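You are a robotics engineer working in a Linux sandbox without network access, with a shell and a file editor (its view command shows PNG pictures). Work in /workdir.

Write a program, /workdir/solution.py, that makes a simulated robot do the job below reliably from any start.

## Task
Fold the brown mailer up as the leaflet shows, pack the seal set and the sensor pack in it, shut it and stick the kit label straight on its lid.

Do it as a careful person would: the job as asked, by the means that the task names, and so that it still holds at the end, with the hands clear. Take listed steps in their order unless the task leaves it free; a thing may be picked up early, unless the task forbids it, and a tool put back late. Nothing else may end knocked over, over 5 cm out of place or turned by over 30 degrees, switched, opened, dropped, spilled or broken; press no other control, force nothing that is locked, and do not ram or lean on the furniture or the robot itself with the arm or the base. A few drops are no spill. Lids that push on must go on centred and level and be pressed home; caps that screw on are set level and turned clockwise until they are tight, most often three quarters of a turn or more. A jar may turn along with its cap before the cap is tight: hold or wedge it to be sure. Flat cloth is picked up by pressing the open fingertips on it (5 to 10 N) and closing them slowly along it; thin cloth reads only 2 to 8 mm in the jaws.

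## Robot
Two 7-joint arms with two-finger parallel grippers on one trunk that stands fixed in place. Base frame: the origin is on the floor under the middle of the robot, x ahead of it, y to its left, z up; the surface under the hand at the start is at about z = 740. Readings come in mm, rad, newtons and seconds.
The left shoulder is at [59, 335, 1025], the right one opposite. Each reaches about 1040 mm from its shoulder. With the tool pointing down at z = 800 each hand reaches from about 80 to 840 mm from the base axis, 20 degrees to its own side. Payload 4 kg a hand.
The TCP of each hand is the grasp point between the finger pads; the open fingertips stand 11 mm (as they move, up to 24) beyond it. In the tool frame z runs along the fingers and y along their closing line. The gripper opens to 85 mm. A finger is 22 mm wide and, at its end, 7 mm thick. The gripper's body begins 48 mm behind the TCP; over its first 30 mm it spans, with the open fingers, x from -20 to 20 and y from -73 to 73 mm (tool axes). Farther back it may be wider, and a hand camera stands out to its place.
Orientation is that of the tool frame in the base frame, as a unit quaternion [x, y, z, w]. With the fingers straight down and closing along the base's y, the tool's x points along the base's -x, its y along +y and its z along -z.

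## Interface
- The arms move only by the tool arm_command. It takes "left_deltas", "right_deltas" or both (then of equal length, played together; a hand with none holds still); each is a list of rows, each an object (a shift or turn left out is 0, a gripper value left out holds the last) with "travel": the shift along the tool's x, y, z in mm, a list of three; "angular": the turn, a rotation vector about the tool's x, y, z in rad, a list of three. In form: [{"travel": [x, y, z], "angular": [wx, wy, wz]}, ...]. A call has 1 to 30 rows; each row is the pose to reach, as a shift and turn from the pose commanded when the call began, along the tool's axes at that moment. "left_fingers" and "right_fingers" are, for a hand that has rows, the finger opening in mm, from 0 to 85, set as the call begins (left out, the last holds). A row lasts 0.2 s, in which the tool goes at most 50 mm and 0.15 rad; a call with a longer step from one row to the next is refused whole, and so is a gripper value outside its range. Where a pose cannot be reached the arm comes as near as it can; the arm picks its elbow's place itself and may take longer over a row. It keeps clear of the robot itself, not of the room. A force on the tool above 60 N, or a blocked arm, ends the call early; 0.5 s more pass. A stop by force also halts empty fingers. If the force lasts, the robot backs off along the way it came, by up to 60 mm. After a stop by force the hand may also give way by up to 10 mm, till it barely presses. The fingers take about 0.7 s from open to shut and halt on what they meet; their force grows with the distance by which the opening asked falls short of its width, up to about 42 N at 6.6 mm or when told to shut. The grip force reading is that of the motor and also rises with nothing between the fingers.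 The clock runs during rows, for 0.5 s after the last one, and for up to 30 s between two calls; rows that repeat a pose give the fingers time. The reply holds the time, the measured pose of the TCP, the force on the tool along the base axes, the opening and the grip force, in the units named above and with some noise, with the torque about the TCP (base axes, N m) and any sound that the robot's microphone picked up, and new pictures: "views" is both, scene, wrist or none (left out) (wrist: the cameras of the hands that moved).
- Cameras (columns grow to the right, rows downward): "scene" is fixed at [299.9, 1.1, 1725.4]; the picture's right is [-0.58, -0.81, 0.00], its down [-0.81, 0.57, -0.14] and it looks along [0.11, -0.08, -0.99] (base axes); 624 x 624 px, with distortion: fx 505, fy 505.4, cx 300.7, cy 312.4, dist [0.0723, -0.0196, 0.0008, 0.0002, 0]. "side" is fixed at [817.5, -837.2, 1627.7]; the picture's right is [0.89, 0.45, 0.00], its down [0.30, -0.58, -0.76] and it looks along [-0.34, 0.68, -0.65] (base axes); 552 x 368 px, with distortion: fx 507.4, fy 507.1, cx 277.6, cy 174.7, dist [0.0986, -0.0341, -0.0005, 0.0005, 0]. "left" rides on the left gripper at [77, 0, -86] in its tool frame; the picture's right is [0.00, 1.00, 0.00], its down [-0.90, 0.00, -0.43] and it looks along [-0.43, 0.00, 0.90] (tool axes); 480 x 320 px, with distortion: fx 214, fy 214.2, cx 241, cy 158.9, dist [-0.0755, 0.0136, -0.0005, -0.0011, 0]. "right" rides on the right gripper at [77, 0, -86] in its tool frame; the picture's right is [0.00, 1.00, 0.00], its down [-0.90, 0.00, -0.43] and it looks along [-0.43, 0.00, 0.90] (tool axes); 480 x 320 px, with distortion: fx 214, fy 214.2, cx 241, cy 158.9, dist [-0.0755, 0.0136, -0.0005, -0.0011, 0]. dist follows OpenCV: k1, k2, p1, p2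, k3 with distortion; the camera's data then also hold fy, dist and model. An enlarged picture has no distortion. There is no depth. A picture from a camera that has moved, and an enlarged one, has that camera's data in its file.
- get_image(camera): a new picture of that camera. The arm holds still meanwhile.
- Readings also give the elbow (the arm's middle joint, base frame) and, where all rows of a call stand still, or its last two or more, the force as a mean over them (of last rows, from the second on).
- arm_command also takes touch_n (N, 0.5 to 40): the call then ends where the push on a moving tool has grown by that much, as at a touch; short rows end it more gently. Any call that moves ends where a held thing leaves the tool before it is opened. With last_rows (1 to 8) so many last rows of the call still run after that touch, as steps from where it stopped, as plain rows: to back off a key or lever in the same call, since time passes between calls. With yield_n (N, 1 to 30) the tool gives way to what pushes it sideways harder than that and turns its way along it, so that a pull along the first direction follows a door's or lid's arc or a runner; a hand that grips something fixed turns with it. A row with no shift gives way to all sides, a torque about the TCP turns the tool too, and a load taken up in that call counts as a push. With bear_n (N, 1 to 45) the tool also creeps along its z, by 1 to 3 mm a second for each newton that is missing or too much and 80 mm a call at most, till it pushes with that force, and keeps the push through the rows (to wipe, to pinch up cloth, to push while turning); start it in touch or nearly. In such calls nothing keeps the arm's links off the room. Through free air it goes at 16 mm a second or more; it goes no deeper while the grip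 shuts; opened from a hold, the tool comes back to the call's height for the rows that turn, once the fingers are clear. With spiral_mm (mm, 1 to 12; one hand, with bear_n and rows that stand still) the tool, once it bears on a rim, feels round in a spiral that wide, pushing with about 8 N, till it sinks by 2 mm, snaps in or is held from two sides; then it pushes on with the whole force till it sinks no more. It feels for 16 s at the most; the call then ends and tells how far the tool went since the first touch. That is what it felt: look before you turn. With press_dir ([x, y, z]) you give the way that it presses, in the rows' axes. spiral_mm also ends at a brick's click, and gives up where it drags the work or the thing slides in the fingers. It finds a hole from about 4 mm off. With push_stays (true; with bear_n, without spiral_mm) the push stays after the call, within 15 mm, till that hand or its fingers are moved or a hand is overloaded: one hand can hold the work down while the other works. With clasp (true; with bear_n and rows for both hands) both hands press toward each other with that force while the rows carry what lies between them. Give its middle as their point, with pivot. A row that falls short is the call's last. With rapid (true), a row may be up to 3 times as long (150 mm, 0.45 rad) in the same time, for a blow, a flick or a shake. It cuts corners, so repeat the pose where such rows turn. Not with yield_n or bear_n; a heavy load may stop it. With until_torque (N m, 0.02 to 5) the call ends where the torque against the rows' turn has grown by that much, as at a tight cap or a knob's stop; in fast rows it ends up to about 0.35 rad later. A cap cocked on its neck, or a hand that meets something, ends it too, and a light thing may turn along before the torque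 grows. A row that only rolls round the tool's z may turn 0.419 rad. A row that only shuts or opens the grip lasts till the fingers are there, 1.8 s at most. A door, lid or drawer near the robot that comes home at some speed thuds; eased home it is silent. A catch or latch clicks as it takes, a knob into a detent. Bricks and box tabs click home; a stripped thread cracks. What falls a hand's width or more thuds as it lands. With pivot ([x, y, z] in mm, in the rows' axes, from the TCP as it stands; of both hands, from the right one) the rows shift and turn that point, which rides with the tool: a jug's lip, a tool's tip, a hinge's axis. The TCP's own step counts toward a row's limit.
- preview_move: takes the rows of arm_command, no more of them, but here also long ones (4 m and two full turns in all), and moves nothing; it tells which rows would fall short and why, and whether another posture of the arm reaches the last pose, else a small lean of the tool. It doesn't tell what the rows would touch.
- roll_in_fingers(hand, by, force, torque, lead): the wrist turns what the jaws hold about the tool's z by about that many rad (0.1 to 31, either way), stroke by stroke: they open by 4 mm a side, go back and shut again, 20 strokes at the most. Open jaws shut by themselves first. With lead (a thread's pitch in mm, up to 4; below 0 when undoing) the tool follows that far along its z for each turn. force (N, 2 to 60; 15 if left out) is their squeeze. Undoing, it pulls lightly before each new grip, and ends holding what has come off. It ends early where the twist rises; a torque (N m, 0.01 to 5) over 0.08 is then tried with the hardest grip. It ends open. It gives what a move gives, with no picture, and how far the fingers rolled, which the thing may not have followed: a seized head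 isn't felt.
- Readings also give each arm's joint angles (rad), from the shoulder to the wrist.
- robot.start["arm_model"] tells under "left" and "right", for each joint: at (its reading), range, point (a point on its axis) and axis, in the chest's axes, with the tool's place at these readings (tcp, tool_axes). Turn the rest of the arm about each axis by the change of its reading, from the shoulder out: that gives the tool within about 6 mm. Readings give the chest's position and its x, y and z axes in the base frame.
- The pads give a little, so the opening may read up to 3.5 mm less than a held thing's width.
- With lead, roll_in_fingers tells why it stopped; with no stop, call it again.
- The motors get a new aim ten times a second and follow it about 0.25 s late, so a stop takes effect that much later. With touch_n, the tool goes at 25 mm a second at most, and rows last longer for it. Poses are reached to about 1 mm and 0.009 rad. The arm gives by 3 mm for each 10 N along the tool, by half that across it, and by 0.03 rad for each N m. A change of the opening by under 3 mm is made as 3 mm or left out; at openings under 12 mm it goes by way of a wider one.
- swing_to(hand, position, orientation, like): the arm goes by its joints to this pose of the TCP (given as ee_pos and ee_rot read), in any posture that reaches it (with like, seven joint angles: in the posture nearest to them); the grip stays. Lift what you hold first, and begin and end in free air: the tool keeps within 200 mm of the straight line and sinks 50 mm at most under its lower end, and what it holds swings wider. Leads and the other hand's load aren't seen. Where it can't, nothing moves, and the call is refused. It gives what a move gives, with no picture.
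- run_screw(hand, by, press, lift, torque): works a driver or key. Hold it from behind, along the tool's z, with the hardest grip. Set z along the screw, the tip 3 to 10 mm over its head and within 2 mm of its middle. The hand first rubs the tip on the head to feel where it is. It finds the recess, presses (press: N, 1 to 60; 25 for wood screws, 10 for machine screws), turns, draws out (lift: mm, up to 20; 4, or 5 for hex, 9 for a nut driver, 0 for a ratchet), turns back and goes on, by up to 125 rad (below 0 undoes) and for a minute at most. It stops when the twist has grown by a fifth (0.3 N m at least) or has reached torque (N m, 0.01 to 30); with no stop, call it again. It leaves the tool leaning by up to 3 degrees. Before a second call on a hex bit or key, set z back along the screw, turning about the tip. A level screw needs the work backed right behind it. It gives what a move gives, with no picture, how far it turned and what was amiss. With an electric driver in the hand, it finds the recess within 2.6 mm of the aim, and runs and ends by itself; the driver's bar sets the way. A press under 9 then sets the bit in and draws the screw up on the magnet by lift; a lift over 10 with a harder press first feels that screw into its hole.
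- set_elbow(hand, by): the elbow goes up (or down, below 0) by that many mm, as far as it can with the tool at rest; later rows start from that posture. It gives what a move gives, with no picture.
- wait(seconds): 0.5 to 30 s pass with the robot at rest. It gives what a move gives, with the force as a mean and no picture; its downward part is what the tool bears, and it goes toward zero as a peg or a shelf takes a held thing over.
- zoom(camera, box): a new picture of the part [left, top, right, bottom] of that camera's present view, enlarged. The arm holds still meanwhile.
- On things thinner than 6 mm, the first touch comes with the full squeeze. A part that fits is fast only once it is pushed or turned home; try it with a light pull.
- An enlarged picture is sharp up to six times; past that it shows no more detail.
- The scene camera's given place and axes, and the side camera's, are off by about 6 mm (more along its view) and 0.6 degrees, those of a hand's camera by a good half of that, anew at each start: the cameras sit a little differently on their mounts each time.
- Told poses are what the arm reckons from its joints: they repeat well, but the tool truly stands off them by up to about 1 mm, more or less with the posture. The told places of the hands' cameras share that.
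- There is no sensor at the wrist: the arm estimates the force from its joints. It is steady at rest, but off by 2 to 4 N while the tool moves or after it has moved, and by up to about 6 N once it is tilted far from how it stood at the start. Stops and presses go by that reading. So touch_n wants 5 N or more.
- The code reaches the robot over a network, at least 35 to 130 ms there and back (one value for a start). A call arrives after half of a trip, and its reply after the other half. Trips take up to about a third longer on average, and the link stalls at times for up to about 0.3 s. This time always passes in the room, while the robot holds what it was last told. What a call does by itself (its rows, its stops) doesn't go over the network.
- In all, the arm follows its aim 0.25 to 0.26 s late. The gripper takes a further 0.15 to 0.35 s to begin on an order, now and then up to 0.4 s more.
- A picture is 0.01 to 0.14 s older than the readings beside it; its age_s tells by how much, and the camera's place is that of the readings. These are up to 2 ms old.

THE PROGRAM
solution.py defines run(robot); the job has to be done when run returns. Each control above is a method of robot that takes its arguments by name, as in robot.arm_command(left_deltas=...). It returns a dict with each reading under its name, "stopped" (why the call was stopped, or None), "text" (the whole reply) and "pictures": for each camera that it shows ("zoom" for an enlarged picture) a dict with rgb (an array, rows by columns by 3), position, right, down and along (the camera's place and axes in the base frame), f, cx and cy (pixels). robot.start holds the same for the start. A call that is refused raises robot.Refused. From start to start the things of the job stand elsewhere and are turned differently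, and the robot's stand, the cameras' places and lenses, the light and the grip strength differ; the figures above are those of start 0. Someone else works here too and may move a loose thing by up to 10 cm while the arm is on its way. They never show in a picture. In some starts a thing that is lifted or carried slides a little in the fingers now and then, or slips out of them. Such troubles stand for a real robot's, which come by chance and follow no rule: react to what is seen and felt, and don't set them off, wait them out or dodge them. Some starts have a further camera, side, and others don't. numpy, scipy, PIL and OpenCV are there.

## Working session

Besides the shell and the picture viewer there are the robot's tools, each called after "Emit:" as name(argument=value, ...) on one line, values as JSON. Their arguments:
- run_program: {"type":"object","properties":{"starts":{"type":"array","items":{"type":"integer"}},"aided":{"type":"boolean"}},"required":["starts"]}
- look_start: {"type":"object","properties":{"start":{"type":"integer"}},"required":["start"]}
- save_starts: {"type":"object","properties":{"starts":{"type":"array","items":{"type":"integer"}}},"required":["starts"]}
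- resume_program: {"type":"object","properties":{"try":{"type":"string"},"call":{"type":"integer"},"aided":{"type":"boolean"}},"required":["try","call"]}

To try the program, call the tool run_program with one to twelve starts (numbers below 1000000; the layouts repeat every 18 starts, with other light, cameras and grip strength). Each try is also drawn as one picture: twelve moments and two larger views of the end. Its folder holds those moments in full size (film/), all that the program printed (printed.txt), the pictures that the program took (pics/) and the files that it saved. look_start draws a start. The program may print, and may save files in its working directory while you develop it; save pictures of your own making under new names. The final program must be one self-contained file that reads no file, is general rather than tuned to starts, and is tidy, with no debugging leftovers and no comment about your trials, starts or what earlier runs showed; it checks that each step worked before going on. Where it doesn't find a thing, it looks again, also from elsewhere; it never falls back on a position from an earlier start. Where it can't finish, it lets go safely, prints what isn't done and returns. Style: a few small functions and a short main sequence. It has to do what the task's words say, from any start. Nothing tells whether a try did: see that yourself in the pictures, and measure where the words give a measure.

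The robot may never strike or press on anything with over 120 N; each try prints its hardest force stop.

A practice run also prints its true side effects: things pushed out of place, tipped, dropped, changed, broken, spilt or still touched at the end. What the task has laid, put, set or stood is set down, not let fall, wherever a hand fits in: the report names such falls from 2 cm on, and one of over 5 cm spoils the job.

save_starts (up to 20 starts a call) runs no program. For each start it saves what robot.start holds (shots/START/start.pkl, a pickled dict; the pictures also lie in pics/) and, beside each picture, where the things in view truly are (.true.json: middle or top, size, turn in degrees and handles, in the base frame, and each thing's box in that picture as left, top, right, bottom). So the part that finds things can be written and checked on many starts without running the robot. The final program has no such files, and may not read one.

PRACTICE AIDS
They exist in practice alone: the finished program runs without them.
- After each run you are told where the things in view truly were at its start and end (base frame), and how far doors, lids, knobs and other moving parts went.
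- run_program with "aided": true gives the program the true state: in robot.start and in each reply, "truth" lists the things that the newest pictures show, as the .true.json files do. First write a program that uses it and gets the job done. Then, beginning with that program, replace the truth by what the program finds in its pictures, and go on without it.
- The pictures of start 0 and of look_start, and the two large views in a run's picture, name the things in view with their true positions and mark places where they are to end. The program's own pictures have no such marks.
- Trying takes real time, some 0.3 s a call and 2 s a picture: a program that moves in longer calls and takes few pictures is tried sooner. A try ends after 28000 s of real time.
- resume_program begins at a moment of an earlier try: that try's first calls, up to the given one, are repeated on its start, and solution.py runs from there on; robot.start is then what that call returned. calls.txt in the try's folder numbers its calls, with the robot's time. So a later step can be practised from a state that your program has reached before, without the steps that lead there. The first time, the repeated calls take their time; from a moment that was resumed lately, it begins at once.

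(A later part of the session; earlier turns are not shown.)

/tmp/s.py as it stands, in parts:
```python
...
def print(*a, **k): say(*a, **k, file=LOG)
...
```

```bash
cd /workdir; grep -n "class Arms" solution.py; sed -n '/^class Arms/,/^class Eyes/p' solution.py | head -150; grep -n "SEAL_SET =\|SENSOR_PACK =" solution.py
cat > solution.py <<'E'
def run(robot):
    print(robot.start["text"])
    print("stopped:", robot.start["stopped"])
    robot.get_image(camera="left")
E
```

```text
426:class Arms:
class Arms:
    """Moves both hands through absolute poses, each a position and the tool's axes."""

    def __init__(self, robot):
        self.robot, self.reply, self.clicked = robot, robot.start, False
        self.aim = {side: self.pose(side) for side in NAME}

    def read(self, side, what):
        return np.array(self.reply[f"{NAME[side]}_{what}"], float)

    def pose(self, side):
        return self.read(side, "ee_pos"), Rotation.from_quat(self.read(side, "ee_rot")).as_matrix()

    def tip(self, side, finger=None):
        """The middle of the fingertips, or the inner tip edge of the finger in that direction."""
        position, axes = self.pose(side)
        opening = max(float(self.read(side, "grip_width")), 0)
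        across = 0 if finger is None else np.sign(axes[:, 1] @ finger) * opening / 2
        return position + axes @ vec(0, across, finger_reach(opening))

    def rows(self, side, poses, step):
        """The way through the poses, cut into rows."""
        rows, (p0, r0) = [], self.aim[side]
        for p, r in poses if isinstance(poses, list) else [poses]:
            swing = Rotation.from_matrix(r0.T @ r).as_rotvec()
            count = int(np.ceil(max(np.linalg.norm(p - p0) / step, np.linalg.norm(swing) / 0.13, 1e-6)))
            for share in np.arange(1, count + 1) / count:
                rows.append((p0 + share * (p - p0), r0 @ Rotation.from_rotvec(share * swing).as_matrix()))
            p0, r0 = p, r
        return rows

    def deltas(self, side, rows):
        p0, r0 = self.aim[side]
        return [{"travel": (r0.T @ (p - p0)).tolist(), "angular": Rotation.from_matrix(r0.T @ r).as_rotvec().tolist()}
                for p, r in rows]

    def move(self, paths, step=35, fingers=None, carrying=False, **options):
        """Plays {side: pose or list of poses}, with fingers as {side: opening}. False if it ended
        early. Unless it is carrying something, card that slips from the jaws doesn't end it."""
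        rows = {side: self.rows(side, poses, step) for side, poses in paths.items()}
        count = max(map(len, rows.values()))
        rows = {side: path + path[-1:] * (count - len(path)) for side, path in rows.items()}
        call = {NAME[side] + "_deltas": self.deltas(side, path[:30]) for side, path in rows.items()}
        call.update({NAME[side] + "_fingers": float(opening) for side, opening in (fingers or {}).items()})
        self.reply = self.robot.arm_command(**call, **options)
        self.clicked |= "click" in self.reply["text"]
        short = self.reply["stopped"] or "out of reach" in self.reply["text"]
        for side, path in rows.items():
            self.aim[side] = self.pose(side) if short or "bear_n" in options else path[:30][-1]
        if self.reply["stopped"]:
            self.aim = {side: self.pose(side) for side in NAME}
            if re.search("passed its limit|blocked", self.reply["text"]):
                raise Bumped("a hand ran into something")
        slipped = re.search(r"in row (\d+).*held thing left", self.reply["text"])
        if slipped and not carrying:
            done = min(int(slipped[1]), count - 1)
        elif short or count <= 30:
            return not short
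        else:
            done = 30
        return self.move({side: path[done:] for side, path in rows.items()}, step, None, carrying, **options)

    def grip(self, side, opening, rows=5):
        """Sets the jaws with the hand at rest; returns the width that they come to."""
        self.move({side: [self.aim[side]] * rows}, fingers={side: opening})
        return float(self.read(side, "grip_width"))

    def bear(self, side, force):
        """Presses straight down and stays so."""
        down = self.aim[side][1].T @ -UP
        self.move({side: [self.aim[side]] * 8}, bear_n=force, push_stays=True, press_dir=down.tolist())

    def rise(self, by, *sides):
        self.move({side: (self.aim[side][0] + by * UP, self.aim[side][1]) for side in sides})

    def swing(self, side, pose):
        """Goes to a pose in the posture that leaves the wrist most room."""
        position, orientation = pose[0].tolist(), Rotation.from_matrix(pose[1]).as_quat().tolist()
        self.reply = self.robot.swing_to(hand=NAME[side], position=position, orientation=orientation,
                                         like=[0, 0.4, 0, 1.7, 0, 1.1, 0])
        self.aim[side] = self.pose(side) if self.reply["stopped"] else pose

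    def relax(self, poses, **options):
        """Shifts the hands as they are turned, then swings them. A wrist that has got bent
        the wrong way is straightened first."""
        self.move({side: (pose[0], self.aim[side][1]) for side, pose in poses.items()}, **options)
        for side, pose in poses.items():
            try:
                self.swing(side, pose)
            except self.robot.Refused:
                straight = MIDDLE.pose(vec(side * 330, 130, 380), attitude(side, 0, 0, -55))
                self.move({side: straight})
                self.swing(side, straight)
                self.swing(side, pose)


def spare_reach(side, pose):
    """How far the wrist is, for a pose, from being too near to its shoulder or too far."""
    distance = np.linalg.norm(pose[0] - 310 * pose[1][:, 2] - (59, -335 * side, 1025))
    return min(distance - 250, 730 - distance)


def park(arms, box, *sides):
    """Takes hands, or both, out of the way beside the mailer, where their cameras see it."""
    arms.relax({side: box.pose(vec(side * 260, 0, 200), attitude(side, 0, 20)) for side in sides or NAME})


def get_ready(arms):
    """Both hands high beside the work, with their cameras looking back at it."""
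    poses = {side: MIDDLE.pose(vec(side * 290, -30, 290), attitude(side)) for side in NAME}
    arms.relax(poses, fingers={LEFT: 0, RIGHT: 0})


def let_go(arms):
    """Sets down a pack that is held, opens both hands and lifts them clear."""
    for side in NAME:
        width, (position, axes) = float(arms.read(side, "grip_width")), arms.aim[side]
        with suppress(Bumped):
            if width > 30 and arms.read(side, "grip_force") > 15:
                arms.move({side: (position - (arms.tip(side)[2] - TABLE) * UP, axes)}, step=5, touch_n=10)
            arms.grip(side, min(width + 25, 85))
    with suppress(Bumped):
        arms.rise(130, LEFT, RIGHT)


def insist(what, step, arms, *arguments):
    """Repeats a step until it tells that it has worked."""
    for _ in range(8):
        try:
            if step(arms, *arguments):
                return
        except (Bumped, arms.robot.Refused):
            let_go(arms)
            get_ready(arms)
    raise Failed(f"could not {what}")


# ---------------------------------------------------------------- making room

def find_blank(eyes, picture):
    """The frame of the flat mailer, or None."""
    view, blank = eyes.lay(picture, MIDDLE.origin, 650), mailer_shape({})
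    box = fit([view], "card", view.search("card", "card", blank, range(0, 360, 5)), lambda _: blank)[0]
    return box if view.share("card", box, blank) > 0.4 and view.share("table", box, blank) < 0.1 else None


def survey(arms, eyes):
    """Looks from three places, calibrates the cameras and returns the mailer and the pictures."""
    for _ in range(3):
        pictures = []
170:SEAL_SET = Thing("seal set", "pack", "blue", 0.45, 0.35, slab(rectangle(25, 35, -35), 0, 16))
171:SENSOR_PACK = Thing("sensor pack", "pack", "yellow", 0.45, 0.35, slab(rectangle(20, 40, -40), 0, 17))
```

Emit:
resume_program(try="097_start158", call=318)

```text
start 158: the program ran to its end; ended at 592 s after 1 calls; force stops 0; side effects: sk seals is still touched; picture: runs/098_start158/film.png
truly, at the start (base frame, mm): brown mailer middle [376.0, 1.0, 741.0], turned -119.0 degrees; seal set middle [381.0, 303.0, 748.0], turned -138.0 degrees; brown mailer inside top [379.0, -1.0, 743.0], turned -119.0 degrees; sensor pack middle [609.0, 104.0, 748.0], turned -146.0 degrees; kit label middle [499.0, -378.0, 815.0], turned -72.0 degrees; label dispenser middle [580.0, -353.0, 797.0], turned -72.0 degrees; brown mailer right lid wing middle [468.0, -161.0, 741.0], turned to 0.0 degrees (shut 90.0, open 0.0); brown mailer left inner wall middle [463.0, 159.0, 741.0], turned to -0.0 degrees (shut 90.0, open 0.0); brown mailer left wall top middle [448.0, 131.0, 741.0], turned to -0.0 degrees (shut 90.0, open 0.0); brown mailer right back ear middle [393.0, -131.0, 741.0], turned to 0.0 degrees (shut 90.0, open 0.0); brown mailer left outer wall middle [432.0, 104.0, 741.0], turned to -0.0 degrees (shut 90.0, open 0.0); brown mailer tuck flap middle [580.0, -111.0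, 741.0], turned to -0.0 degrees (shut 90.0, open 0.0); brown mailer lid middle [515.0, -75.0, 741.0], turned to -0.0 degrees (shut 90.0, open 0.0); brown mailer left back ear middle [497.0, 57.0, 741.0], turned to 0.0 degrees (shut 90.0, open 0.0); brown mailer left front ear middle [359.0, 133.0, 741.0], turned to -0.0 degrees (shut 90.0, open 0.0); brown mailer back wall middle [446.0, -38.0, 741.0], turned to -0.0 degrees (shut 90.0, open 0.0)
truly, at the end (base frame, mm): brown mailer middle [460.0, 0.0, 741.0], turned -91.0 degrees; seal set middle [555.0, 497.0, 748.0], turned -179.0 degrees; brown mailer inside top [464.0, 0.0, 743.0], turned -91.0 degrees; sensor pack middle [637.0, 397.0, 748.0], turned -180.0 degrees; kit label middle [499.0, -378.0, 815.0], turned -72.0 degrees; brown mailer right lid wing middle [515.0, -98.0, 849.0], turned to 0.1 degrees (shut 90.0, open 0.0); label dispenser middle [580.0, -353.0, 797.0], turned -72.0 degrees; brown mailer right wall top middle [459.0, -85.0, 799.0], turned to 80.0 degrees (shut 90.0, open 0.0); brown mailer right outer wall middle [459.0, -89.0, 770.0], turned to 89.6 degrees (shut 90.0, open 0.0); brown mailer right inner wall middle [459.0, -82.0, 772.0], turned to 99.2 degrees (shut 90.0, open 0.0); brown mailer right back ear middle [489.0, -86.0, 769.0], turned to 89.4 degrees (shut 90.0, open 0.0); brown mailer right front ear middle [430.0, -85.0, 769.0], turned to 89.4 degrees (shut 90.0, open 0.0); brown mailer tuck flap middle [520.0, -1.0, 923.0], turned to 1.1 degrees (shut 90.0, open 0.0); brown mailer lid middle [516.0, -1.0, 848.0], turned to -2.9 degrees (shut 90.0, open 0.0); brown mailer back wall middle [512.0, -1.0, 770.0], turned to 89.3 degrees (shut 90.0, open 0.0); brown mailer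 front wall middle [408.0, 0.0, 770.0], turned to 89.5 degrees (shut 90.0, open 0.0)
truly, parts that move: brown mailer right lid wing turns from 90 (shut) to 0 (open) degrees: 0 at the start, 0 to 0.1 on the way, 0.1 at the end; brown mailer left inner wall turns from 90 (shut) to 0 (open) degrees: -0 at the start, -0.1 to 108.5 on the way, 96.2 at the end; brown mailer left wall top turns from 90 (shut) to 0 (open) degrees: -0 at the start, -0.5 to 98.6 on the way, 83 at the end; brown mailer right back ear turns from 90 (shut) to 0 (open) degrees: 0 at the start, -45.9 to 171.6 on the way, 89.4 at the end; brown mailer left outer wall turns from 90 (shut) to 0 (open) degrees: -0 at the start, -3.6 to 90.4 on the way, 89.5 at the end; brown mailer tuck flap turns from 90 (shut) to 0 (open) degrees: -0 at the start, -0 to 4.5 on the way, 1.1 at the end; brown mailer lid turns from 90 (shut) to 0 (open) degrees: -0 at the start, -5.6 to 44 on the way, -2.9 at the end; brown mailer left back ear turns from 90 (shut) to 0 (open) degrees: 0 at the start, -45.9 to 168.6 on the way, 89.4 at the end
t: 591.6
left_ee_pos: [546.4, 497.1, 767.9]
left_ee_rot: [0.97, 0.005, 0.241, -0.002]
left_force: [-1.5, 1.2, -1.6]
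left_mean force: [-1.37, 1.3, -1.54]
left_ft_torque: [-0.09, -0.32, -0.17]
left_grip_width: 49.2
left_grip_force: 18.7
left_joint angles: [-0.714, 0.77, -0.368, 2.08, -0.283, -0.119, 0.778]
left_elbow: [277.1, 525.2, 1328.0]
right_ee_pos: [456.7, -268.3, 962.3]
right_ee_rot: [0.985, -0.006, 0.003, -0.173]
right_force: [-0.6, 1.7, -0.6]
right_mean force: [-0.62, 1.7, -0.55]
right_ft_torque: [-0.11, -0.23, 0.03]
right_grip_width: 29.9
right_grip_force: 0.0
right_joint angles: [-0.323, 0.339, -0.276, 1.817, -0.3, 1.033, 0.209]
right_elbow: [188.9, -378.9, 1421.9]
left joints allow a turn about the tool's z of: [4.014, -5.236]
chest position: [-0.1, -0.1, 1025.0]
chest axes: [[1.0, 0.0, 0.0], [0.0, 1.0, 0.0], [0.0, 0.0, 1.0]]
stopped: None
```

Emit:
resume_program(try="097_start158", call=319)

```text
start 158: the program ran to its end; ended at 596 s after 1 calls; force stops 0; side effects: sk seals is still touched; picture: runs/099_start158/film.png
truly, at the start (base frame, mm): brown mailer middle [376.0, 1.0, 741.0], turned -119.0 degrees; seal set middle [381.0, 303.0, 748.0], turned -138.0 degrees; brown mailer inside top [379.0, -1.0, 743.0], turned -119.0 degrees; sensor pack middle [609.0, 104.0, 748.0], turned -146.0 degrees; kit label middle [499.0, -378.0, 815.0], turned -72.0 degrees; label dispenser middle [580.0, -353.0, 797.0], turned -72.0 degrees; brown mailer right lid wing middle [468.0, -161.0, 741.0], turned to 0.0 degrees (shut 90.0, open 0.0); brown mailer left inner wall middle [463.0, 159.0, 741.0], turned to -0.0 degrees (shut 90.0, open 0.0); brown mailer left wall top middle [448.0, 131.0, 741.0], turned to -0.0 degrees (shut 90.0, open 0.0); brown mailer right back ear middle [393.0, -131.0, 741.0], turned to 0.0 degrees (shut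 90.0, open 0.0); brown mailer left outer wall middle [432.0, 104.0, 741.0], turned to -0.0 degrees (shut 90.0, open 0.0); brown mailer tuck flap middle [580.0, -111.0, 741.0], turned to -0.0 degrees (shut 90.0, open 0.0); brown mailer lid middle [515.0, -75.0, 741.0], turned to -0.0 degrees (shut 90.0, open 0.0); brown mailer left back ear middle [497.0, 57.0, 741.0], turned to 0.0 degrees (shut 90.0, open 0.0); brown mailer left front ear middle [359.0, 133.0, 741.0], turned to -0.0 degrees (shut 90.0, open 0.0); brown mailer back wall middle [446.0, -38.0, 741.0], turned to -0.0 degrees (shut 90.0, open 0.0)
truly, at the end (base frame, mm): brown mailer middle [460.0, 0.0, 741.0], turned -91.0 degrees; seal set middle [485.0, 204.0, 784.0], turned 179.0 degrees; brown mailer inside top [464.0, 0.0, 743.0], turned -91.0 degrees; sensor pack middle [637.0, 397.0, 748.0], turned -180.0 degrees; kit label middle [499.0, -378.0, 815.0], turned -72.0 degrees; brown mailer left wall top middle [461.0, 85.0, 799.0], turned to 83.0 degrees (shut 90.0, open 0.0); brown mailer left outer wall middle [461.0, 88.0, 770.0], turned to 89.5 degrees (shut 90.0, open 0.0); brown mailer left lid wing middle [516.0, 97.0, 849.0], turned to 0.9 degrees (shut 90.0, open 0.0); brown mailer left inner wall middle [461.0, 81.0, 772.0], turned to 96.2 degrees (shut 90.0, open 0.0); brown mailer left front ear middle [432.0, 85.0, 769.0], turned to 89.4 degrees (shut 90.0, open 0.0); brown mailer back wall middle [512.0, -1.0, 770.0], turned to 89.3 degrees (shut 90.0, open 0.0); brown mailer right lid wing middle [515.0, -98.0, 849.0], turned to 0.1 degrees (shut 90.0, open 0.0); brown mailer lid middle [516.0, -1.0, 848.0], turned to -2.9 degrees (shut 90.0, open 0.0); brown mailer front wall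 middle [408.0, 0.0, 770.0], turned to 89.5 degrees (shut 90.0, open 0.0); label dispenser middle [580.0, -353.0, 797.0], turned -72.0 degrees; brown mailer tuck flap middle [520.0, -1.0, 923.0], turned to 1.1 degrees (shut 90.0, open 0.0)
truly, parts that move: brown mailer right lid wing turns from 90 (shut) to 0 (open) degrees: 0 at the start, 0 to 0.1 on the way, 0.1 at the end; brown mailer left inner wall turns from 90 (shut) to 0 (open) degrees: -0 at the start, -0 to 96.2 on the way, 96.2 at the end; brown mailer left wall top turns from 90 (shut) to 0 (open) degrees: -0 at the start, -0 to 83 on the way, 83 at the end; brown mailer right back ear turns from 90 (shut) to 0 (open) degrees: 0 at the start, 0 to 0 on the way, 0 at the end; brown mailer left outer wall turns from 90 (shut) to 0 (open) degrees: -0 at the start, -0 to 89.5 on the way, 89.5 at the end; brown mailer tuck flap turns from 90 (shut) to 0 (open) degrees: -0 at the start, -0 to 1.1 on the way, 1.1 at the end; brown mailer lid turns from 90 (shut) to 0 (open) degrees: -0 at the start, -2.9 to -0 on the way, -2.9 at the end; brown mailer left back ear turns from 90 (shut) to 0 (open) degrees: 0 at the start, 0 to 0 on the way, 0 at the end
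t: 595.4
left_ee_pos: [476.9, 204.4, 803.5]
left_ee_rot: [0.97, -0.006, 0.242, 0.002]
left_force: [0.1, 1.9, -3.5]
left_ft_torque: [-0.36, -0.45, -0.06]
left_grip_width: 49.2
left_grip_force: 18.0
left_joint angles: [0.267, 0.572, -0.206, 2.337, -0.942, -0.367, 0.578]
left_elbow: [279.9, 275.1, 1379.1]
right_ee_pos: [456.8, -268.0, 962.3]
right_ee_rot: [0.985, -0.005, 0.003, -0.173]
right_force: [-0.6, 1.7, -0.6]
right_ft_torque: [-0.11, -0.24, 0.03]
right_grip_width: 29.9
right_grip_force: 0.1
right_joint angles: [-0.323, 0.339, -0.276, 1.815, -0.3, 1.033, 0.209]
right_elbow: [189.1, -378.9, 1422.1]
left joints allow a turn about the tool's z of: [4.887, -4.189]
chest position: [-0.1, -0.1, 1025.0]
chest axes: [[1.0, 0.0, 0.0], [0.0, 1.0, 0.0], [0.0, 0.0, 1.0]]
stopped: None
```

Emit:
resume_program(try="097_start160", call=29)

```text
start 160: the program ran to its end; ended at 53 s after 1 calls; force stops 0; side effects: none; picture: runs/100_start160/film.png
truly, at the start (base frame, mm): brown mailer middle [490.0, 165.0, 741.0], turned -102.0 degrees; seal set middle [579.0, 488.0, 748.0], turned -169.0 degrees; brown mailer inside top [494.0, 164.0, 743.0], turned -102.0 degrees; sensor pack middle [739.0, 391.0, 748.0], turned -7.0 degrees; kit label middle [566.0, -307.0, 815.0], turned -87.0 degrees; brown mailer left inner wall middle [527.0, 341.0, 741.0], turned to -0.0 degrees (shut 90.0, open 0.0); brown mailer left wall top middle [521.0, 311.0, 741.0], turned to -0.0 degrees (shut 90.0, open 0.0); brown mailer left outer wall middle [514.0, 279.0, 741.0], turned to -0.0 degrees (shut 90.0, open 0.0); brown mailer left front ear middle [435.0, 286.0, 741.0], turned to -0.0 degrees (shut 90.0, open 0.0); brown mailer left back ear middle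 [589.0, 254.0, 741.0], turned to 0.0 degrees (shut 90.0, open 0.0); brown mailer right inner wall middle [453.0, -11.0, 741.0], turned to -0.0 degrees (shut 90.0, open 0.0); brown mailer right wall top middle [459.0, 19.0, 741.0], turned to -0.0 degrees (shut 90.0, open 0.0); brown mailer right front ear middle [391.0, 76.0, 741.0], turned to -0.0 degrees (shut 90.0, open 0.0); brown mailer right outer wall middle [466.0, 51.0, 741.0], turned to -0.0 degrees (shut 90.0, open 0.0); brown mailer front wall middle [412.0, 181.0, 741.0], turned to 0.0 degrees (shut 90.0, open 0.0); brown mailer left lid wing middle [665.0, 228.0, 741.0], turned to 0.0 degrees (shut 90.0, open 0.0)
truly, at the end (base frame, mm): brown mailer middle [490.0, 165.0, 741.0], turned -102.0 degrees; seal set middle [541.0, 499.0, 748.0], turned -172.0 degrees; brown mailer inside top [494.0, 164.0, 743.0], turned -102.0 degrees; sensor pack middle [739.0, 391.0, 748.0], turned -7.0 degrees; kit label middle [566.0, -307.0, 815.0], turned -87.0 degrees; brown mailer left inner wall middle [527.0, 341.0, 741.0], turned to -0.0 degrees (shut 90.0, open 0.0); brown mailer left wall top middle [521.0, 311.0, 741.0], turned to -0.0 degrees (shut 90.0, open 0.0); brown mailer left outer wall middle [514.0, 279.0, 741.0], turned to -0.0 degrees (shut 90.0, open 0.0); brown mailer left back ear middle [589.0, 254.0, 741.0], turned to 0.0 degrees (shut 90.0, open 0.0); brown mailer left front ear middle [435.0, 286.0, 741.0], turned to -0.0 degrees (shut 90.0, open 0.0); brown mailer left lid wing middle [665.0, 228.0, 741.0], turned to 0.0 degrees (shut 90.0, open 0.0); label dispenser middle [650.0, -303.0, 797.0], turned -87.0 degrees; brown mailer back wall middle [568.0, 148.0, 741.0], turned to -0.0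 degrees (shut 90.0, open 0.0); brown mailer front wall middle [412.0, 181.0, 741.0], turned to 0.0 degrees (shut 90.0, open 0.0); brown mailer lid middle [645.0, 132.0, 741.0], turned to -0.0 degrees (shut 90.0, open 0.0); brown mailer tuck flap middle [718.0, 117.0, 741.0], turned to -0.0 degrees (shut 90.0, open 0.0)
truly, parts that move: brown mailer left inner wall turns from 90 (shut) to 0 (open) degrees: -0 at the start, -0 to -0 on the way, -0 at the end; brown mailer left wall top turns from 90 (shut) to 0 (open) degrees: -0 at the start, -0 to -0 on the way, -0 at the end; brown mailer left outer wall turns from 90 (shut) to 0 (open) degrees: -0 at the start, -0 to -0 on the way, -0 at the end; brown mailer left front ear turns from 90 (shut) to 0 (open) degrees: -0 at the start, -0 to -0 on the way, -0 at the end; brown mailer left back ear turns from 90 (shut) to 0 (open) degrees: 0 at the start, 0 to 0 on the way, 0 at the end; brown mailer right inner wall turns from 90 (shut) to 0 (open) degrees: -0 at the start, -0 to -0 on the way, -0 at the end; brown mailer right wall top turns from 90 (shut) to 0 (open) degrees: -0 at the start, -0 to -0 on the way, -0 at the end; brown mailer right front ear turns from 90 (shut) to 0 (open) degrees: -0 at the start, -0 to -0 on the way, -0 at the end
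t: 52.8
left_ee_pos: [557.4, 464.8, 777.6]
left_ee_rot: [1.0, -0.001, 0.002, 0.0]
left_force: [0.0, 0.5, -0.5]
left_ft_torque: [-0.12, -0.1, 0.07]
left_grip_width: 45.2
left_grip_force: 0.1
left_joint angles: [-0.246, 0.798, 0.037, 1.6, -0.038, 0.74, 0.302]
left_elbow: [351.0, 408.0, 1318.1]
right_ee_pos: [450.0, -330.2, 1014.5]
right_ee_rot: [1.0, -0.001, 0.0, 0.0]
right_force: [0.4, 0.4, -1.1]
right_ft_torque: [-0.02, 0.09, -0.09]
right_grip_width: 0.0
right_grip_force: 23.6
right_joint angles: [0.007, 0.23, 0.012, 1.7, -0.003, 1.211, 0.007]
right_elbow: [156.2, -335.0, 1433.8]
left joints allow a turn about the tool's z of: [3.665, -4.189]
chest position: [0.2, -0.1, 1025.0]
chest axes: [[1.0, 0.0, 0.0], [0.0, 1.0, 0.0], [0.0, 0.0, 1.0]]
stopped: None
```

Emit:
resume_program(try="097_start153", call=339)

```text
start 153: the program ran to its end; ended at 599 s after 1 calls; force stops 0; side effects: sk seals is still touched; picture: runs/101_start153/film.png
truly, at the start (base frame, mm): brown mailer middle [436.0, -105.0, 741.0], turned -83.0 degrees; seal set middle [527.0, 307.0, 748.0], turned -28.0 degrees; brown mailer inside top [440.0, -105.0, 743.0], turned -83.0 degrees; sensor pack middle [298.0, 138.0, 748.0], turned 33.0 degrees; kit label middle [617.0, -364.0, 815.0], turned -115.0 degrees; brown mailer right wall top middle [454.0, -253.0, 741.0], turned to -0.0 degrees (shut 90.0, open 0.0); brown mailer right outer wall middle [450.0, -221.0, 741.0], turned to -0.0 degrees (shut 90.0, open 0.0); brown mailer right back ear middle [527.0, -202.0, 741.0], turned to 0.0 degrees (shut 90.0, open 0.0); brown mailer right inner wall middle [458.0, -284.0, 741.0], turned to -0.0 degrees (shut 90.0, open 0.0); brown mailer left inner wall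 middle [414.0, 73.0, 741.0], turned to -0.0 degrees (shut 90.0, open 0.0); brown mailer right front ear middle [371.0, -221.0, 741.0], turned to -0.0 degrees (shut 90.0, open 0.0); brown mailer right lid wing middle [605.0, -183.0, 741.0], turned to 0.0 degrees (shut 90.0, open 0.0); brown mailer left wall top middle [418.0, 42.0, 741.0], turned to -0.0 degrees (shut 90.0, open 0.0); brown mailer back wall middle [516.0, -96.0, 741.0], turned to -0.0 degrees (shut 90.0, open 0.0); brown mailer left back ear middle [501.0, 11.0, 741.0], turned to 0.0 degrees (shut 90.0, open 0.0); brown mailer left outer wall middle [422.0, 11.0, 741.0], turned to -0.0 degrees (shut 90.0, open 0.0)
truly, at the end (base frame, mm): brown mailer middle [460.0, 1.0, 741.0], turned -91.0 degrees; seal set middle [487.0, 206.0, 784.0], turned -1.0 degrees; brown mailer inside top [464.0, 1.0, 743.0], turned -91.0 degrees; sensor pack middle [540.0, 495.0, 748.0], turned 0.0 degrees; kit label middle [617.0, -364.0, 815.0], turned -115.0 degrees; brown mailer left wall top middle [461.0, 87.0, 799.0], turned to 78.8 degrees (shut 90.0, open 0.0); brown mailer left outer wall middle [461.0, 90.0, 770.0], turned to 89.6 degrees (shut 90.0, open 0.0); brown mailer left lid wing middle [516.0, 98.0, 849.0], turned to 1.0 degrees (shut 90.0, open 0.0); brown mailer left back ear middle [491.0, 86.0, 769.0], turned to 89.4 degrees (shut 90.0, open 0.0); brown mailer left inner wall middle [461.0, 83.0, 772.0], turned to 100.3 degrees (shut 90.0, open 0.0); brown mailer left front ear middle [432.0, 87.0, 769.0], turned to 89.5 degrees (shut 90.0, open 0.0); brown mailer back wall middle [512.0, 1.0, 770.0], turned to 89.3 degrees (shut 90.0, open 0.0); brown mailer right lid wing middle [514.0, -97.0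, 849.0], turned to 0.0 degrees (shut 90.0, open 0.0); brown mailer lid middle [515.0, 1.0, 848.0], turned to -2.5 degrees (shut 90.0, open 0.0); brown mailer front wall middle [408.0, 2.0, 770.0], turned to 89.6 degrees (shut 90.0, open 0.0); brown mailer tuck flap middle [519.0, 1.0, 923.0], turned to 1.0 degrees (shut 90.0, open 0.0)
truly, parts that move: brown mailer right wall top turns from 90 (shut) to 0 (open) degrees: -0 at the start, -2.1 to 79.9 on the way, 74.3 at the end; brown mailer right outer wall turns from 90 (shut) to 0 (open) degrees: -0 at the start, -1.3 to 90.5 on the way, 89.7 at the end; brown mailer right back ear turns from 90 (shut) to 0 (open) degrees: 0 at the start, -45.6 to 167.9 on the way, 89.5 at the end; brown mailer right inner wall turns from 90 (shut) to 0 (open) degrees: -0 at the start, -0 to 132.4 on the way, 104.8 at the end; brown mailer left inner wall turns from 90 (shut) to 0 (open) degrees: -0 at the start, -0 to 138.4 on the way, 100.3 at the end; brown mailer right front ear turns from 90 (shut) to 0 (open) degrees: -0 at the start, -50.3 to 168.4 on the way, 89.5 at the end; brown mailer right lid wing turns from 90 (shut) to 0 (open) degrees: 0 at the start, 0 to 0 on the way, 0 at the end; brown mailer left wall top turns from 90 (shut) to 0 (open) degrees: -0 at the start, -0.4 to 80.9 on the way, 78.8 at the end
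t: 599.4
left_ee_pos: [477.2, 206.2, 803.5]
left_ee_rot: [0.97, -0.004, 0.243, 0.0]
left_force: [0.5, -0.3, -1.0]
left_ft_torque: [0.11, 0.22, 0.03]
left_grip_width: 49.3
left_grip_force: 15.6
left_joint angles: [0.583, 0.56, 0.215, 2.349, -0.367, -0.225, -0.04]
left_elbow: [251.1, 211.0, 1380.0]
right_ee_pos: [455.6, -266.6, 962.5]
right_ee_rot: [0.985, -0.001, -0.003, -0.174]
right_force: [-2.3, -0.5, 0.4]
right_ft_torque: [0.14, -0.15, -0.06]
right_grip_width: 29.9
right_grip_force: 0.0
right_joint angles: [-0.33, 0.346, -0.291, 1.808, -0.291, 1.044, 0.204]
right_elbow: [191.0, -380.9, 1421.1]
left joints allow a turn about the tool's z of: [4.887, -4.014]
chest position: [0.1, -0.1, 1024.7]
chest axes: [[1.0, 0.0, 0.0], [0.0, 1.0, 0.0], [0.0, 0.0, 1.0]]
stopped: None
```

Emit:
resume_program(try="097_start160", call=28)

```text
start 160: the program ran to its end; ended at 51 s after 1 calls; force stops 0; side effects: sk seals is still touched; picture: runs/102_start160/film.png
truly, at the start (base frame, mm): brown mailer middle [490.0, 165.0, 741.0], turned -102.0 degrees; seal set middle [579.0, 488.0, 748.0], turned -169.0 degrees; brown mailer inside top [494.0, 164.0, 743.0], turned -102.0 degrees; sensor pack middle [739.0, 391.0, 748.0], turned -7.0 degrees; kit label middle [566.0, -307.0, 815.0], turned -87.0 degrees; brown mailer left inner wall middle [527.0, 341.0, 741.0], turned to -0.0 degrees (shut 90.0, open 0.0); brown mailer left wall top middle [521.0, 311.0, 741.0], turned to -0.0 degrees (shut 90.0, open 0.0); brown mailer left outer wall middle [514.0, 279.0, 741.0], turned to -0.0 degrees (shut 90.0, open 0.0); brown mailer left front ear middle [435.0, 286.0, 741.0], turned to -0.0 degrees (shut 90.0, open 0.0); brown mailer left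 back ear middle [589.0, 254.0, 741.0], turned to 0.0 degrees (shut 90.0, open 0.0); brown mailer right inner wall middle [453.0, -11.0, 741.0], turned to -0.0 degrees (shut 90.0, open 0.0); brown mailer right wall top middle [459.0, 19.0, 741.0], turned to -0.0 degrees (shut 90.0, open 0.0); brown mailer right front ear middle [391.0, 76.0, 741.0], turned to -0.0 degrees (shut 90.0, open 0.0); brown mailer right outer wall middle [466.0, 51.0, 741.0], turned to -0.0 degrees (shut 90.0, open 0.0); brown mailer front wall middle [412.0, 181.0, 741.0], turned to 0.0 degrees (shut 90.0, open 0.0); brown mailer left lid wing middle [665.0, 228.0, 741.0], turned to 0.0 degrees (shut 90.0, open 0.0)
truly, at the end (base frame, mm): brown mailer middle [490.0, 165.0, 741.0], turned -102.0 degrees; seal set middle [542.0, 499.0, 748.0], turned -172.0 degrees; brown mailer inside top [494.0, 164.0, 743.0], turned -102.0 degrees; sensor pack middle [739.0, 391.0, 748.0], turned -7.0 degrees; kit label middle [566.0, -307.0, 815.0], turned -87.0 degrees; brown mailer left inner wall middle [527.0, 341.0, 741.0], turned to -0.0 degrees (shut 90.0, open 0.0); brown mailer left wall top middle [521.0, 311.0, 741.0], turned to -0.0 degrees (shut 90.0, open 0.0); brown mailer left outer wall middle [514.0, 279.0, 741.0], turned to -0.0 degrees (shut 90.0, open 0.0); brown mailer left back ear middle [589.0, 254.0, 741.0], turned to 0.0 degrees (shut 90.0, open 0.0); brown mailer left front ear middle [435.0, 286.0, 741.0], turned to -0.0 degrees (shut 90.0, open 0.0); brown mailer left lid wing middle [665.0, 228.0, 741.0], turned to 0.0 degrees (shut 90.0, open 0.0); label dispenser middle [650.0, -303.0, 797.0], turned -87.0 degrees; brown mailer back wall middle [568.0, 148.0, 741.0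], turned to -0.0 degrees (shut 90.0, open 0.0); brown mailer front wall middle [412.0, 181.0, 741.0], turned to 0.0 degrees (shut 90.0, open 0.0); brown mailer lid middle [645.0, 132.0, 741.0], turned to -0.0 degrees (shut 90.0, open 0.0); brown mailer tuck flap middle [718.0, 117.0, 741.0], turned to -0.0 degrees (shut 90.0, open 0.0)
truly, parts that move: brown mailer left inner wall turns from 90 (shut) to 0 (open) degrees: -0 at the start, -0 to -0 on the way, -0 at the end; brown mailer left wall top turns from 90 (shut) to 0 (open) degrees: -0 at the start, -0 to -0 on the way, -0 at the end; brown mailer left outer wall turns from 90 (shut) to 0 (open) degrees: -0 at the start, -0 to -0 on the way, -0 at the end; brown mailer left front ear turns from 90 (shut) to 0 (open) degrees: -0 at the start, -0 to -0 on the way, -0 at the end; brown mailer left back ear turns from 90 (shut) to 0 (open) degrees: 0 at the start, 0 to 0 on the way, 0 at the end; brown mailer right inner wall turns from 90 (shut) to 0 (open) degrees: -0 at the start, -0 to -0 on the way, -0 at the end; brown mailer right wall top turns from 90 (shut) to 0 (open) degrees: -0 at the start, -0 to -0 on the way, -0 at the end; brown mailer right front ear turns from 90 (shut) to 0 (open) degrees: -0 at the start, -0 to -0 on the way, -0 at the end
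t: 50.5
left_ee_pos: [581.8, 488.6, 767.7]
left_ee_rot: [0.995, 0.097, 0.002, -0.002]
left_force: [0.0, 1.3, 4.5]
left_mean force: [-0.95, 1.27, 6.1]
left_ft_torque: [-0.03, -0.27, 0.05]
left_grip_width: 47.9
left_grip_force: 1.6
left_joint angles: [-0.244, 0.864, 0.089, 1.487, -0.091, 0.791, 0.173]
left_elbow: [368.9, 413.0, 1298.2]
right_ee_pos: [449.9, -330.4, 1014.5]
right_ee_rot: [1.0, -0.001, 0.0, 0.0]
right_force: [-0.1, 0.8, -0.3]
right_mean force: [-0.01, 0.63, -0.57]
right_ft_torque: [-0.09, 0.01, -0.07]
right_grip_width: 0.0
right_grip_force: 23.5
right_joint angles: [0.007, 0.23, 0.014, 1.7, -0.003, 1.211, 0.007]
right_elbow: [156.1, -335.0, 1434.0]
left joints allow a turn about the tool's z of: [3.665, -3.84]
chest position: [0.1, -0.1, 1025.0]
chest axes: [[1.0, 0.0, 0.0001], [0.0, 1.0, 0.0], [-0.0001, 0.0, 1.0]]
stopped: None
```

Emit:
resume_program(try="097_start158", call=298)

```text
start 158: the program ran to its end; ended at 563 s after 1 calls; force stops 0; side effects: none; picture: runs/103_start158/film.png
truly, at the start (base frame, mm): brown mailer middle [376.0, 1.0, 741.0], turned -119.0 degrees; seal set middle [381.0, 303.0, 748.0], turned -138.0 degrees; brown mailer inside top [379.0, -1.0, 743.0], turned -119.0 degrees; sensor pack middle [609.0, 104.0, 748.0], turned -146.0 degrees; kit label middle [499.0, -378.0, 815.0], turned -72.0 degrees; label dispenser middle [580.0, -353.0, 797.0], turned -72.0 degrees; brown mailer right lid wing middle [468.0, -161.0, 741.0], turned to 0.0 degrees (shut 90.0, open 0.0); brown mailer left inner wall middle [463.0, 159.0, 741.0], turned to -0.0 degrees (shut 90.0, open 0.0); brown mailer left wall top middle [448.0, 131.0, 741.0], turned to -0.0 degrees (shut 90.0, open 0.0);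 brown mailer right back ear middle [393.0, -131.0, 741.0], turned to 0.0 degrees (shut 90.0, open 0.0); brown mailer left outer wall middle [432.0, 104.0, 741.0], turned to -0.0 degrees (shut 90.0, open 0.0); brown mailer tuck flap middle [580.0, -111.0, 741.0], turned to -0.0 degrees (shut 90.0, open 0.0); brown mailer lid middle [515.0, -75.0, 741.0], turned to -0.0 degrees (shut 90.0, open 0.0); brown mailer left back ear middle [497.0, 57.0, 741.0], turned to 0.0 degrees (shut 90.0, open 0.0); brown mailer left front ear middle [359.0, 133.0, 741.0], turned to -0.0 degrees (shut 90.0, open 0.0); brown mailer back wall middle [446.0, -38.0, 741.0], turned to -0.0 degrees (shut 90.0, open 0.0)
truly, at the end (base frame, mm): brown mailer middle [460.0, 0.0, 741.0], turned -91.0 degrees; seal set middle [555.0, 497.0, 748.0], turned -179.0 degrees; brown mailer inside top [464.0, 0.0, 743.0], turned -91.0 degrees; sensor pack middle [637.0, 397.0, 748.0], turned -180.0 degrees; kit label middle [499.0, -378.0, 815.0], turned -72.0 degrees; brown mailer right lid wing middle [515.0, -98.0, 849.0], turned to 0.1 degrees (shut 90.0, open 0.0); label dispenser middle [580.0, -353.0, 797.0], turned -72.0 degrees; brown mailer right wall top middle [459.0, -85.0, 799.0], turned to 80.0 degrees (shut 90.0, open 0.0); brown mailer right outer wall middle [459.0, -89.0, 770.0], turned to 89.6 degrees (shut 90.0, open 0.0); brown mailer right inner wall middle [459.0, -82.0, 772.0], turned to 99.2 degrees (shut 90.0, open 0.0); brown mailer right back ear middle [489.0, -86.0, 769.0], turned to 89.4 degrees (shut 90.0, open 0.0); brown mailer right front ear middle [430.0, -85.0, 769.0], turned to 89.4 degrees (shut 90.0, open 0.0); brown mailer tuck flap middle [520.0, -1.0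, 923.0], turned to 1.1 degrees (shut 90.0, open 0.0); brown mailer lid middle [516.0, -1.0, 848.0], turned to -2.9 degrees (shut 90.0, open 0.0); brown mailer left lid wing middle [516.0, 97.0, 849.0], turned to 0.9 degrees (shut 90.0, open 0.0); brown mailer left back ear middle [490.0, 85.0, 769.0], turned to 89.4 degrees (shut 90.0, open 0.0)
truly, parts that move: brown mailer right lid wing turns from 90 (shut) to 0 (open) degrees: 0 at the start, 0 to 0.1 on the way, 0.1 at the end; brown mailer left inner wall turns from 90 (shut) to 0 (open) degrees: -0 at the start, -0.1 to 108.5 on the way, 96.2 at the end; brown mailer left wall top turns from 90 (shut) to 0 (open) degrees: -0 at the start, -0.5 to 98.6 on the way, 83 at the end; brown mailer right back ear turns from 90 (shut) to 0 (open) degrees: 0 at the start, -45.9 to 171.6 on the way, 89.4 at the end; brown mailer left outer wall turns from 90 (shut) to 0 (open) degrees: -0 at the start, -3.6 to 90.4 on the way, 89.5 at the end; brown mailer tuck flap turns from 90 (shut) to 0 (open) degrees: -0 at the start, -0 to 4.5 on the way, 1.1 at the end; brown mailer lid turns from 90 (shut) to 0 (open) degrees: -0 at the start, -5.6 to 44 on the way, -2.9 at the end; brown mailer left back ear turns from 90 (shut) to 0 (open) degrees: 0 at the start, -45.9 to 168.6 on the way, 89.4 at the end
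t: 563.3
left_ee_pos: [531.1, 397.3, 767.6]
left_ee_rot: [0.971, -0.001, 0.24, 0.0]
left_force: [-0.5, 1.9, -0.4]
left_mean force: [-0.51, 1.85, -0.37]
left_ft_torque: [-0.44, 0.01, -0.16]
left_grip_width: 44.9
left_grip_force: 0.1
left_joint angles: [-0.339, 0.705, -0.176, 2.236, -0.019, -0.264, 0.253]
left_elbow: [314.1, 425.2, 1346.0]
right_ee_pos: [456.7, -268.3, 962.3]
right_ee_rot: [0.985, -0.006, 0.003, -0.173]
right_force: [-0.7, 0.9, 0.7]
right_mean force: [-0.64, 0.86, 0.76]
right_ft_torque: [0.07, -0.24, 0.0]
right_grip_width: 29.9
right_grip_force: 0.0
right_joint angles: [-0.325, 0.339, -0.278, 1.817, -0.3, 1.033, 0.209]
right_elbow: [188.9, -378.9, 1421.9]
left joints allow a turn about the tool's z of: [4.712, -5.236]
chest position: [-0.1, -0.1, 1025.0]
chest axes: [[1.0, 0.0, 0.0], [0.0, 1.0, 0.0], [0.0, 0.0, 1.0]]
stopped: None
```

Emit:
resume_program(try="097_start153", call=310)

```text
start 153: the program ran to its end; ended at 557 s after 1 calls; force stops 0; side effects: sk seals is still touched; picture: runs/104_start153/film.png
truly, at the start (base frame, mm): brown mailer middle [436.0, -105.0, 741.0], turned -83.0 degrees; seal set middle [527.0, 307.0, 748.0], turned -28.0 degrees; brown mailer inside top [440.0, -105.0, 743.0], turned -83.0 degrees; sensor pack middle [298.0, 138.0, 748.0], turned 33.0 degrees; kit label middle [617.0, -364.0, 815.0], turned -115.0 degrees; brown mailer right wall top middle [454.0, -253.0, 741.0], turned to -0.0 degrees (shut 90.0, open 0.0); brown mailer right outer wall middle [450.0, -221.0, 741.0], turned to -0.0 degrees (shut 90.0, open 0.0); brown mailer right back ear middle [527.0, -202.0, 741.0], turned to 0.0 degrees (shut 90.0, open 0.0); brown mailer right inner wall middle [458.0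, -284.0, 741.0], turned to -0.0 degrees (shut 90.0, open 0.0); brown mailer left inner wall middle [414.0, 73.0, 741.0], turned to -0.0 degrees (shut 90.0, open 0.0); brown mailer right front ear middle [371.0, -221.0, 741.0], turned to -0.0 degrees (shut 90.0, open 0.0); brown mailer right lid wing middle [605.0, -183.0, 741.0], turned to 0.0 degrees (shut 90.0, open 0.0); brown mailer left wall top middle [418.0, 42.0, 741.0], turned to -0.0 degrees (shut 90.0, open 0.0); brown mailer back wall middle [516.0, -96.0, 741.0], turned to -0.0 degrees (shut 90.0, open 0.0); brown mailer left back ear middle [501.0, 11.0, 741.0], turned to 0.0 degrees (shut 90.0, open 0.0); brown mailer left outer wall middle [422.0, 11.0, 741.0], turned to -0.0 degrees (shut 90.0, open 0.0)
truly, at the end (base frame, mm): brown mailer middle [460.0, 1.0, 741.0], turned -91.0 degrees; seal set middle [565.0, 352.0, 748.0], turned 0.0 degrees; brown mailer inside top [464.0, 1.0, 743.0], turned -91.0 degrees; sensor pack middle [540.0, 495.0, 748.0], turned 0.0 degrees; kit label middle [617.0, -364.0, 815.0], turned -115.0 degrees; brown mailer right lid wing middle [514.0, -97.0, 849.0], turned to 0.0 degrees (shut 90.0, open 0.0); brown mailer right wall top middle [459.0, -84.0, 799.0], turned to 74.3 degrees (shut 90.0, open 0.0); brown mailer right outer wall middle [459.0, -87.0, 770.0], turned to 89.7 degrees (shut 90.0, open 0.0); brown mailer right inner wall middle [459.0, -80.0, 773.0], turned to 104.8 degrees (shut 90.0, open 0.0); brown mailer right front ear middle [430.0, -83.0, 769.0], turned to 89.5 degrees (shut 90.0, open 0.0); brown mailer right back ear middle [488.0, -84.0, 769.0], turned to 89.5 degrees (shut 90.0, open 0.0); brown mailer tuck flap middle [519.0,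 1.0, 923.0], turned to 1.0 degrees (shut 90.0, open 0.0); brown mailer lid middle [515.0, 1.0, 848.0], turned to -2.5 degrees (shut 90.0, open 0.0); brown mailer left lid wing middle [516.0, 98.0, 849.0], turned to 1.0 degrees (shut 90.0, open 0.0); brown mailer left back ear middle [491.0, 86.0, 769.0], turned to 89.4 degrees (shut 90.0, open 0.0); brown mailer left outer wall middle [461.0, 90.0, 770.0], turned to 89.6 degrees (shut 90.0, open 0.0)
truly, parts that move: brown mailer right wall top turns from 90 (shut) to 0 (open) degrees: -0 at the start, -2.1 to 79.9 on the way, 74.3 at the end; brown mailer right outer wall turns from 90 (shut) to 0 (open) degrees: -0 at the start, -1.3 to 90.5 on the way, 89.7 at the end; brown mailer right back ear turns from 90 (shut) to 0 (open) degrees: 0 at the start, -45.6 to 167.9 on the way, 89.5 at the end; brown mailer right inner wall turns from 90 (shut) to 0 (open) degrees: -0 at the start, -0 to 132.4 on the way, 104.8 at the end; brown mailer left inner wall turns from 90 (shut) to 0 (open) degrees: -0 at the start, -0 to 138.4 on the way, 100.3 at the end; brown mailer right front ear turns from 90 (shut) to 0 (open) degrees: -0 at the start, -50.3 to 168.4 on the way, 89.5 at the end; brown mailer right lid wing turns from 90 (shut) to 0 (open) degrees: 0 at the start, 0 to 0 on the way, 0 at the end; brown mailer left wall top turns from 90 (shut) to 0 (open) degrees: -0 at the start, -0.4 to 80.9 on the way, 78.8 at the end
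t: 556.5
left_ee_pos: [531.9, 396.1, 771.7]
left_ee_rot: [0.97, 0.003, 0.244, 0.005]
left_force: [-0.8, -2.0, 10.2]
left_ft_torque: [-0.34, 0.19, -0.06]
left_grip_width: 76.0
left_grip_force: 3.5
left_joint angles: [-0.358, 0.696, -0.195, 2.238, -0.023, -0.262, 0.255]
left_elbow: [310.1, 429.0, 1348.0]
right_ee_pos: [455.4, -266.7, 962.6]
right_ee_rot: [0.985, -0.001, -0.003, -0.174]
right_force: [0.7, 0.6, 0.5]
right_ft_torque: [0.03, 0.19, 0.02]
right_grip_width: 29.9
right_grip_force: 0.0
right_joint angles: [-0.332, 0.346, -0.291, 1.808, -0.291, 1.044, 0.204]
right_elbow: [191.0, -380.9, 1421.1]
left joints allow a turn about the tool's z of: [4.712, -5.236]
chest position: [-0.1, -0.2, 1024.7]
chest axes: [[1.0, 0.0, 0.0002], [0.0, 1.0, 0.0001], [-0.0002, -0.0001, 1.0]]
stopped: None
```

Emit:
resume_program(try="097_start153", call=311)

```text
start 153: the program ran to its end; ended at 559 s after 1 calls; force stops 0; side effects: sk seals is still touched; picture: runs/105_start153/film.png
truly, at the start (base frame, mm): brown mailer middle [436.0, -105.0, 741.0], turned -83.0 degrees; seal set middle [527.0, 307.0, 748.0], turned -28.0 degrees; brown mailer inside top [440.0, -105.0, 743.0], turned -83.0 degrees; sensor pack middle [298.0, 138.0, 748.0], turned 33.0 degrees; kit label middle [617.0, -364.0, 815.0], turned -115.0 degrees; brown mailer right wall top middle [454.0, -253.0, 741.0], turned to -0.0 degrees (shut 90.0, open 0.0); brown mailer right outer wall middle [450.0, -221.0, 741.0], turned to -0.0 degrees (shut 90.0, open 0.0); brown mailer right back ear middle [527.0, -202.0, 741.0], turned to 0.0 degrees (shut 90.0, open 0.0); brown mailer right inner wall middle [458.0, -284.0, 741.0], turned to -0.0 degrees (shut 90.0, open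 0.0); brown mailer left inner wall middle [414.0, 73.0, 741.0], turned to -0.0 degrees (shut 90.0, open 0.0); brown mailer right front ear middle [371.0, -221.0, 741.0], turned to -0.0 degrees (shut 90.0, open 0.0); brown mailer right lid wing middle [605.0, -183.0, 741.0], turned to 0.0 degrees (shut 90.0, open 0.0); brown mailer left wall top middle [418.0, 42.0, 741.0], turned to -0.0 degrees (shut 90.0, open 0.0); brown mailer back wall middle [516.0, -96.0, 741.0], turned to -0.0 degrees (shut 90.0, open 0.0); brown mailer left back ear middle [501.0, 11.0, 741.0], turned to 0.0 degrees (shut 90.0, open 0.0); brown mailer left outer wall middle [422.0, 11.0, 741.0], turned to -0.0 degrees (shut 90.0, open 0.0)
truly, at the end (base frame, mm): brown mailer middle [460.0, 1.0, 741.0], turned -91.0 degrees; seal set middle [570.0, 374.0, 748.0], turned 1.0 degrees; brown mailer inside top [464.0, 1.0, 743.0], turned -91.0 degrees; sensor pack middle [540.0, 495.0, 748.0], turned 0.0 degrees; kit label middle [617.0, -364.0, 815.0], turned -115.0 degrees; brown mailer right lid wing middle [514.0, -97.0, 849.0], turned to 0.0 degrees (shut 90.0, open 0.0); brown mailer right wall top middle [459.0, -84.0, 799.0], turned to 74.3 degrees (shut 90.0, open 0.0); brown mailer right outer wall middle [459.0, -87.0, 770.0], turned to 89.7 degrees (shut 90.0, open 0.0); brown mailer right inner wall middle [459.0, -80.0, 773.0], turned to 104.8 degrees (shut 90.0, open 0.0); brown mailer tuck flap middle [519.0, 1.0, 923.0], turned to 1.0 degrees (shut 90.0, open 0.0); brown mailer lid middle [515.0, 1.0, 848.0], turned to -2.5 degrees (shut 90.0, open 0.0); brown mailer left lid wing middle [516.0, 98.0, 849.0], turned to 1.0 degrees (shut 90.0, open 0.0); brown mailer left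 outer wall middle [461.0, 90.0, 770.0], turned to 89.6 degrees (shut 90.0, open 0.0); brown mailer left wall top middle [461.0, 87.0, 799.0], turned to 78.8 degrees (shut 90.0, open 0.0); brown mailer left inner wall middle [461.0, 83.0, 772.0], turned to 100.3 degrees (shut 90.0, open 0.0); brown mailer left front ear middle [432.0, 87.0, 769.0], turned to 89.5 degrees (shut 90.0, open 0.0)
truly, parts that move: brown mailer right wall top turns from 90 (shut) to 0 (open) degrees: -0 at the start, -0 to 74.3 on the way, 74.3 at the end; brown mailer right outer wall turns from 90 (shut) to 0 (open) degrees: -0 at the start, -0 to 89.7 on the way, 89.7 at the end; brown mailer right back ear turns from 90 (shut) to 0 (open) degrees: 0 at the start, 0 to 0 on the way, 0 at the end; brown mailer right inner wall turns from 90 (shut) to 0 (open) degrees: -0 at the start, -0 to 104.8 on the way, 104.8 at the end; brown mailer left inner wall turns from 90 (shut) to 0 (open) degrees: -0 at the start, -0 to 100.3 on the way, 100.3 at the end; brown mailer right front ear turns from 90 (shut) to 0 (open) degrees: -0 at the start, -0 to -0 on the way, -0 at the end; brown mailer right lid wing turns from 90 (shut) to 0 (open) degrees: 0 at the start, 0 to 0 on the way, 0 at the end; brown mailer left wall top turns from 90 (shut) to 0 (open) degrees: -0 at the start, -0 to 78.8 on the way, 78.8 at the end
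t: 558.9
left_ee_pos: [532.0, 394.9, 771.3]
left_ee_rot: [0.969, -0.001, 0.245, 0.002]
left_force: [0.4, -5.0, 9.4]
left_mean force: [-0.06, -4.57, 10.55]
left_ft_torque: [0.1, 0.37, 0.07]
left_grip_width: 47.9
left_grip_force: 2.9
left_joint angles: [-0.346, 0.698, -0.188, 2.241, -0.026, -0.272, 0.258]
left_elbow: [312.0, 427.0, 1348.0]
right_ee_pos: [455.5, -266.9, 962.6]
right_ee_rot: [0.985, -0.001, -0.002, -0.174]
right_force: [0.6, 0.6, 0.4]
right_mean force: [0.58, 0.6, 0.39]
right_ft_torque: [0.04, 0.16, 0.01]
right_grip_width: 29.9
right_grip_force: 0.0
right_joint angles: [-0.332, 0.346, -0.291, 1.808, -0.291, 1.044, 0.204]
right_elbow: [191.0, -381.1, 1421.0]
left joints allow a turn about the tool's z of: [4.712, -5.236]
chest position: [0.0, -0.3, 1024.7]
chest axes: [[1.0, 0.0, 0.0002], [0.0, 1.0, 0.0002], [-0.0002, -0.0002, 1.0]]
stopped: None
```

```bash
cd /workdir; cp dev/final_1.py solution.py; md5sum solution.py; sed -n 292,303p runs/097_start158/calls.txt | tr '\n' ';'; echo; sed -n 304,314p runs/097_start153/calls.txt | tr '\n' ';'
```

```text
991161367adefbc6fdce814d0a4a85de  solution.py
292 553.7 s get_image;293 553.8 s get_image;294 556.5 s arm_command;295 556.5 s get_image;296 559.3 s arm_command;297 560.9 s arm_command;298 563.3 s arm_command;299 565.5 s arm_command;300 567.9 s arm_command;301 568.0 s zoom;302 568.1 s get_image;303 568.2 s get_image;
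304 550.3 s arm_command;305 550.5 s get_image;306 550.5 s get_image;307 553.0 s arm_command;308 553.0 s get_image;309 555.0 s arm_command;310 556.5 s arm_command;311 558.9 s arm_command;312 561.8 s arm_command;313 561.9 s zoom;314 562.0 s get_image;
```

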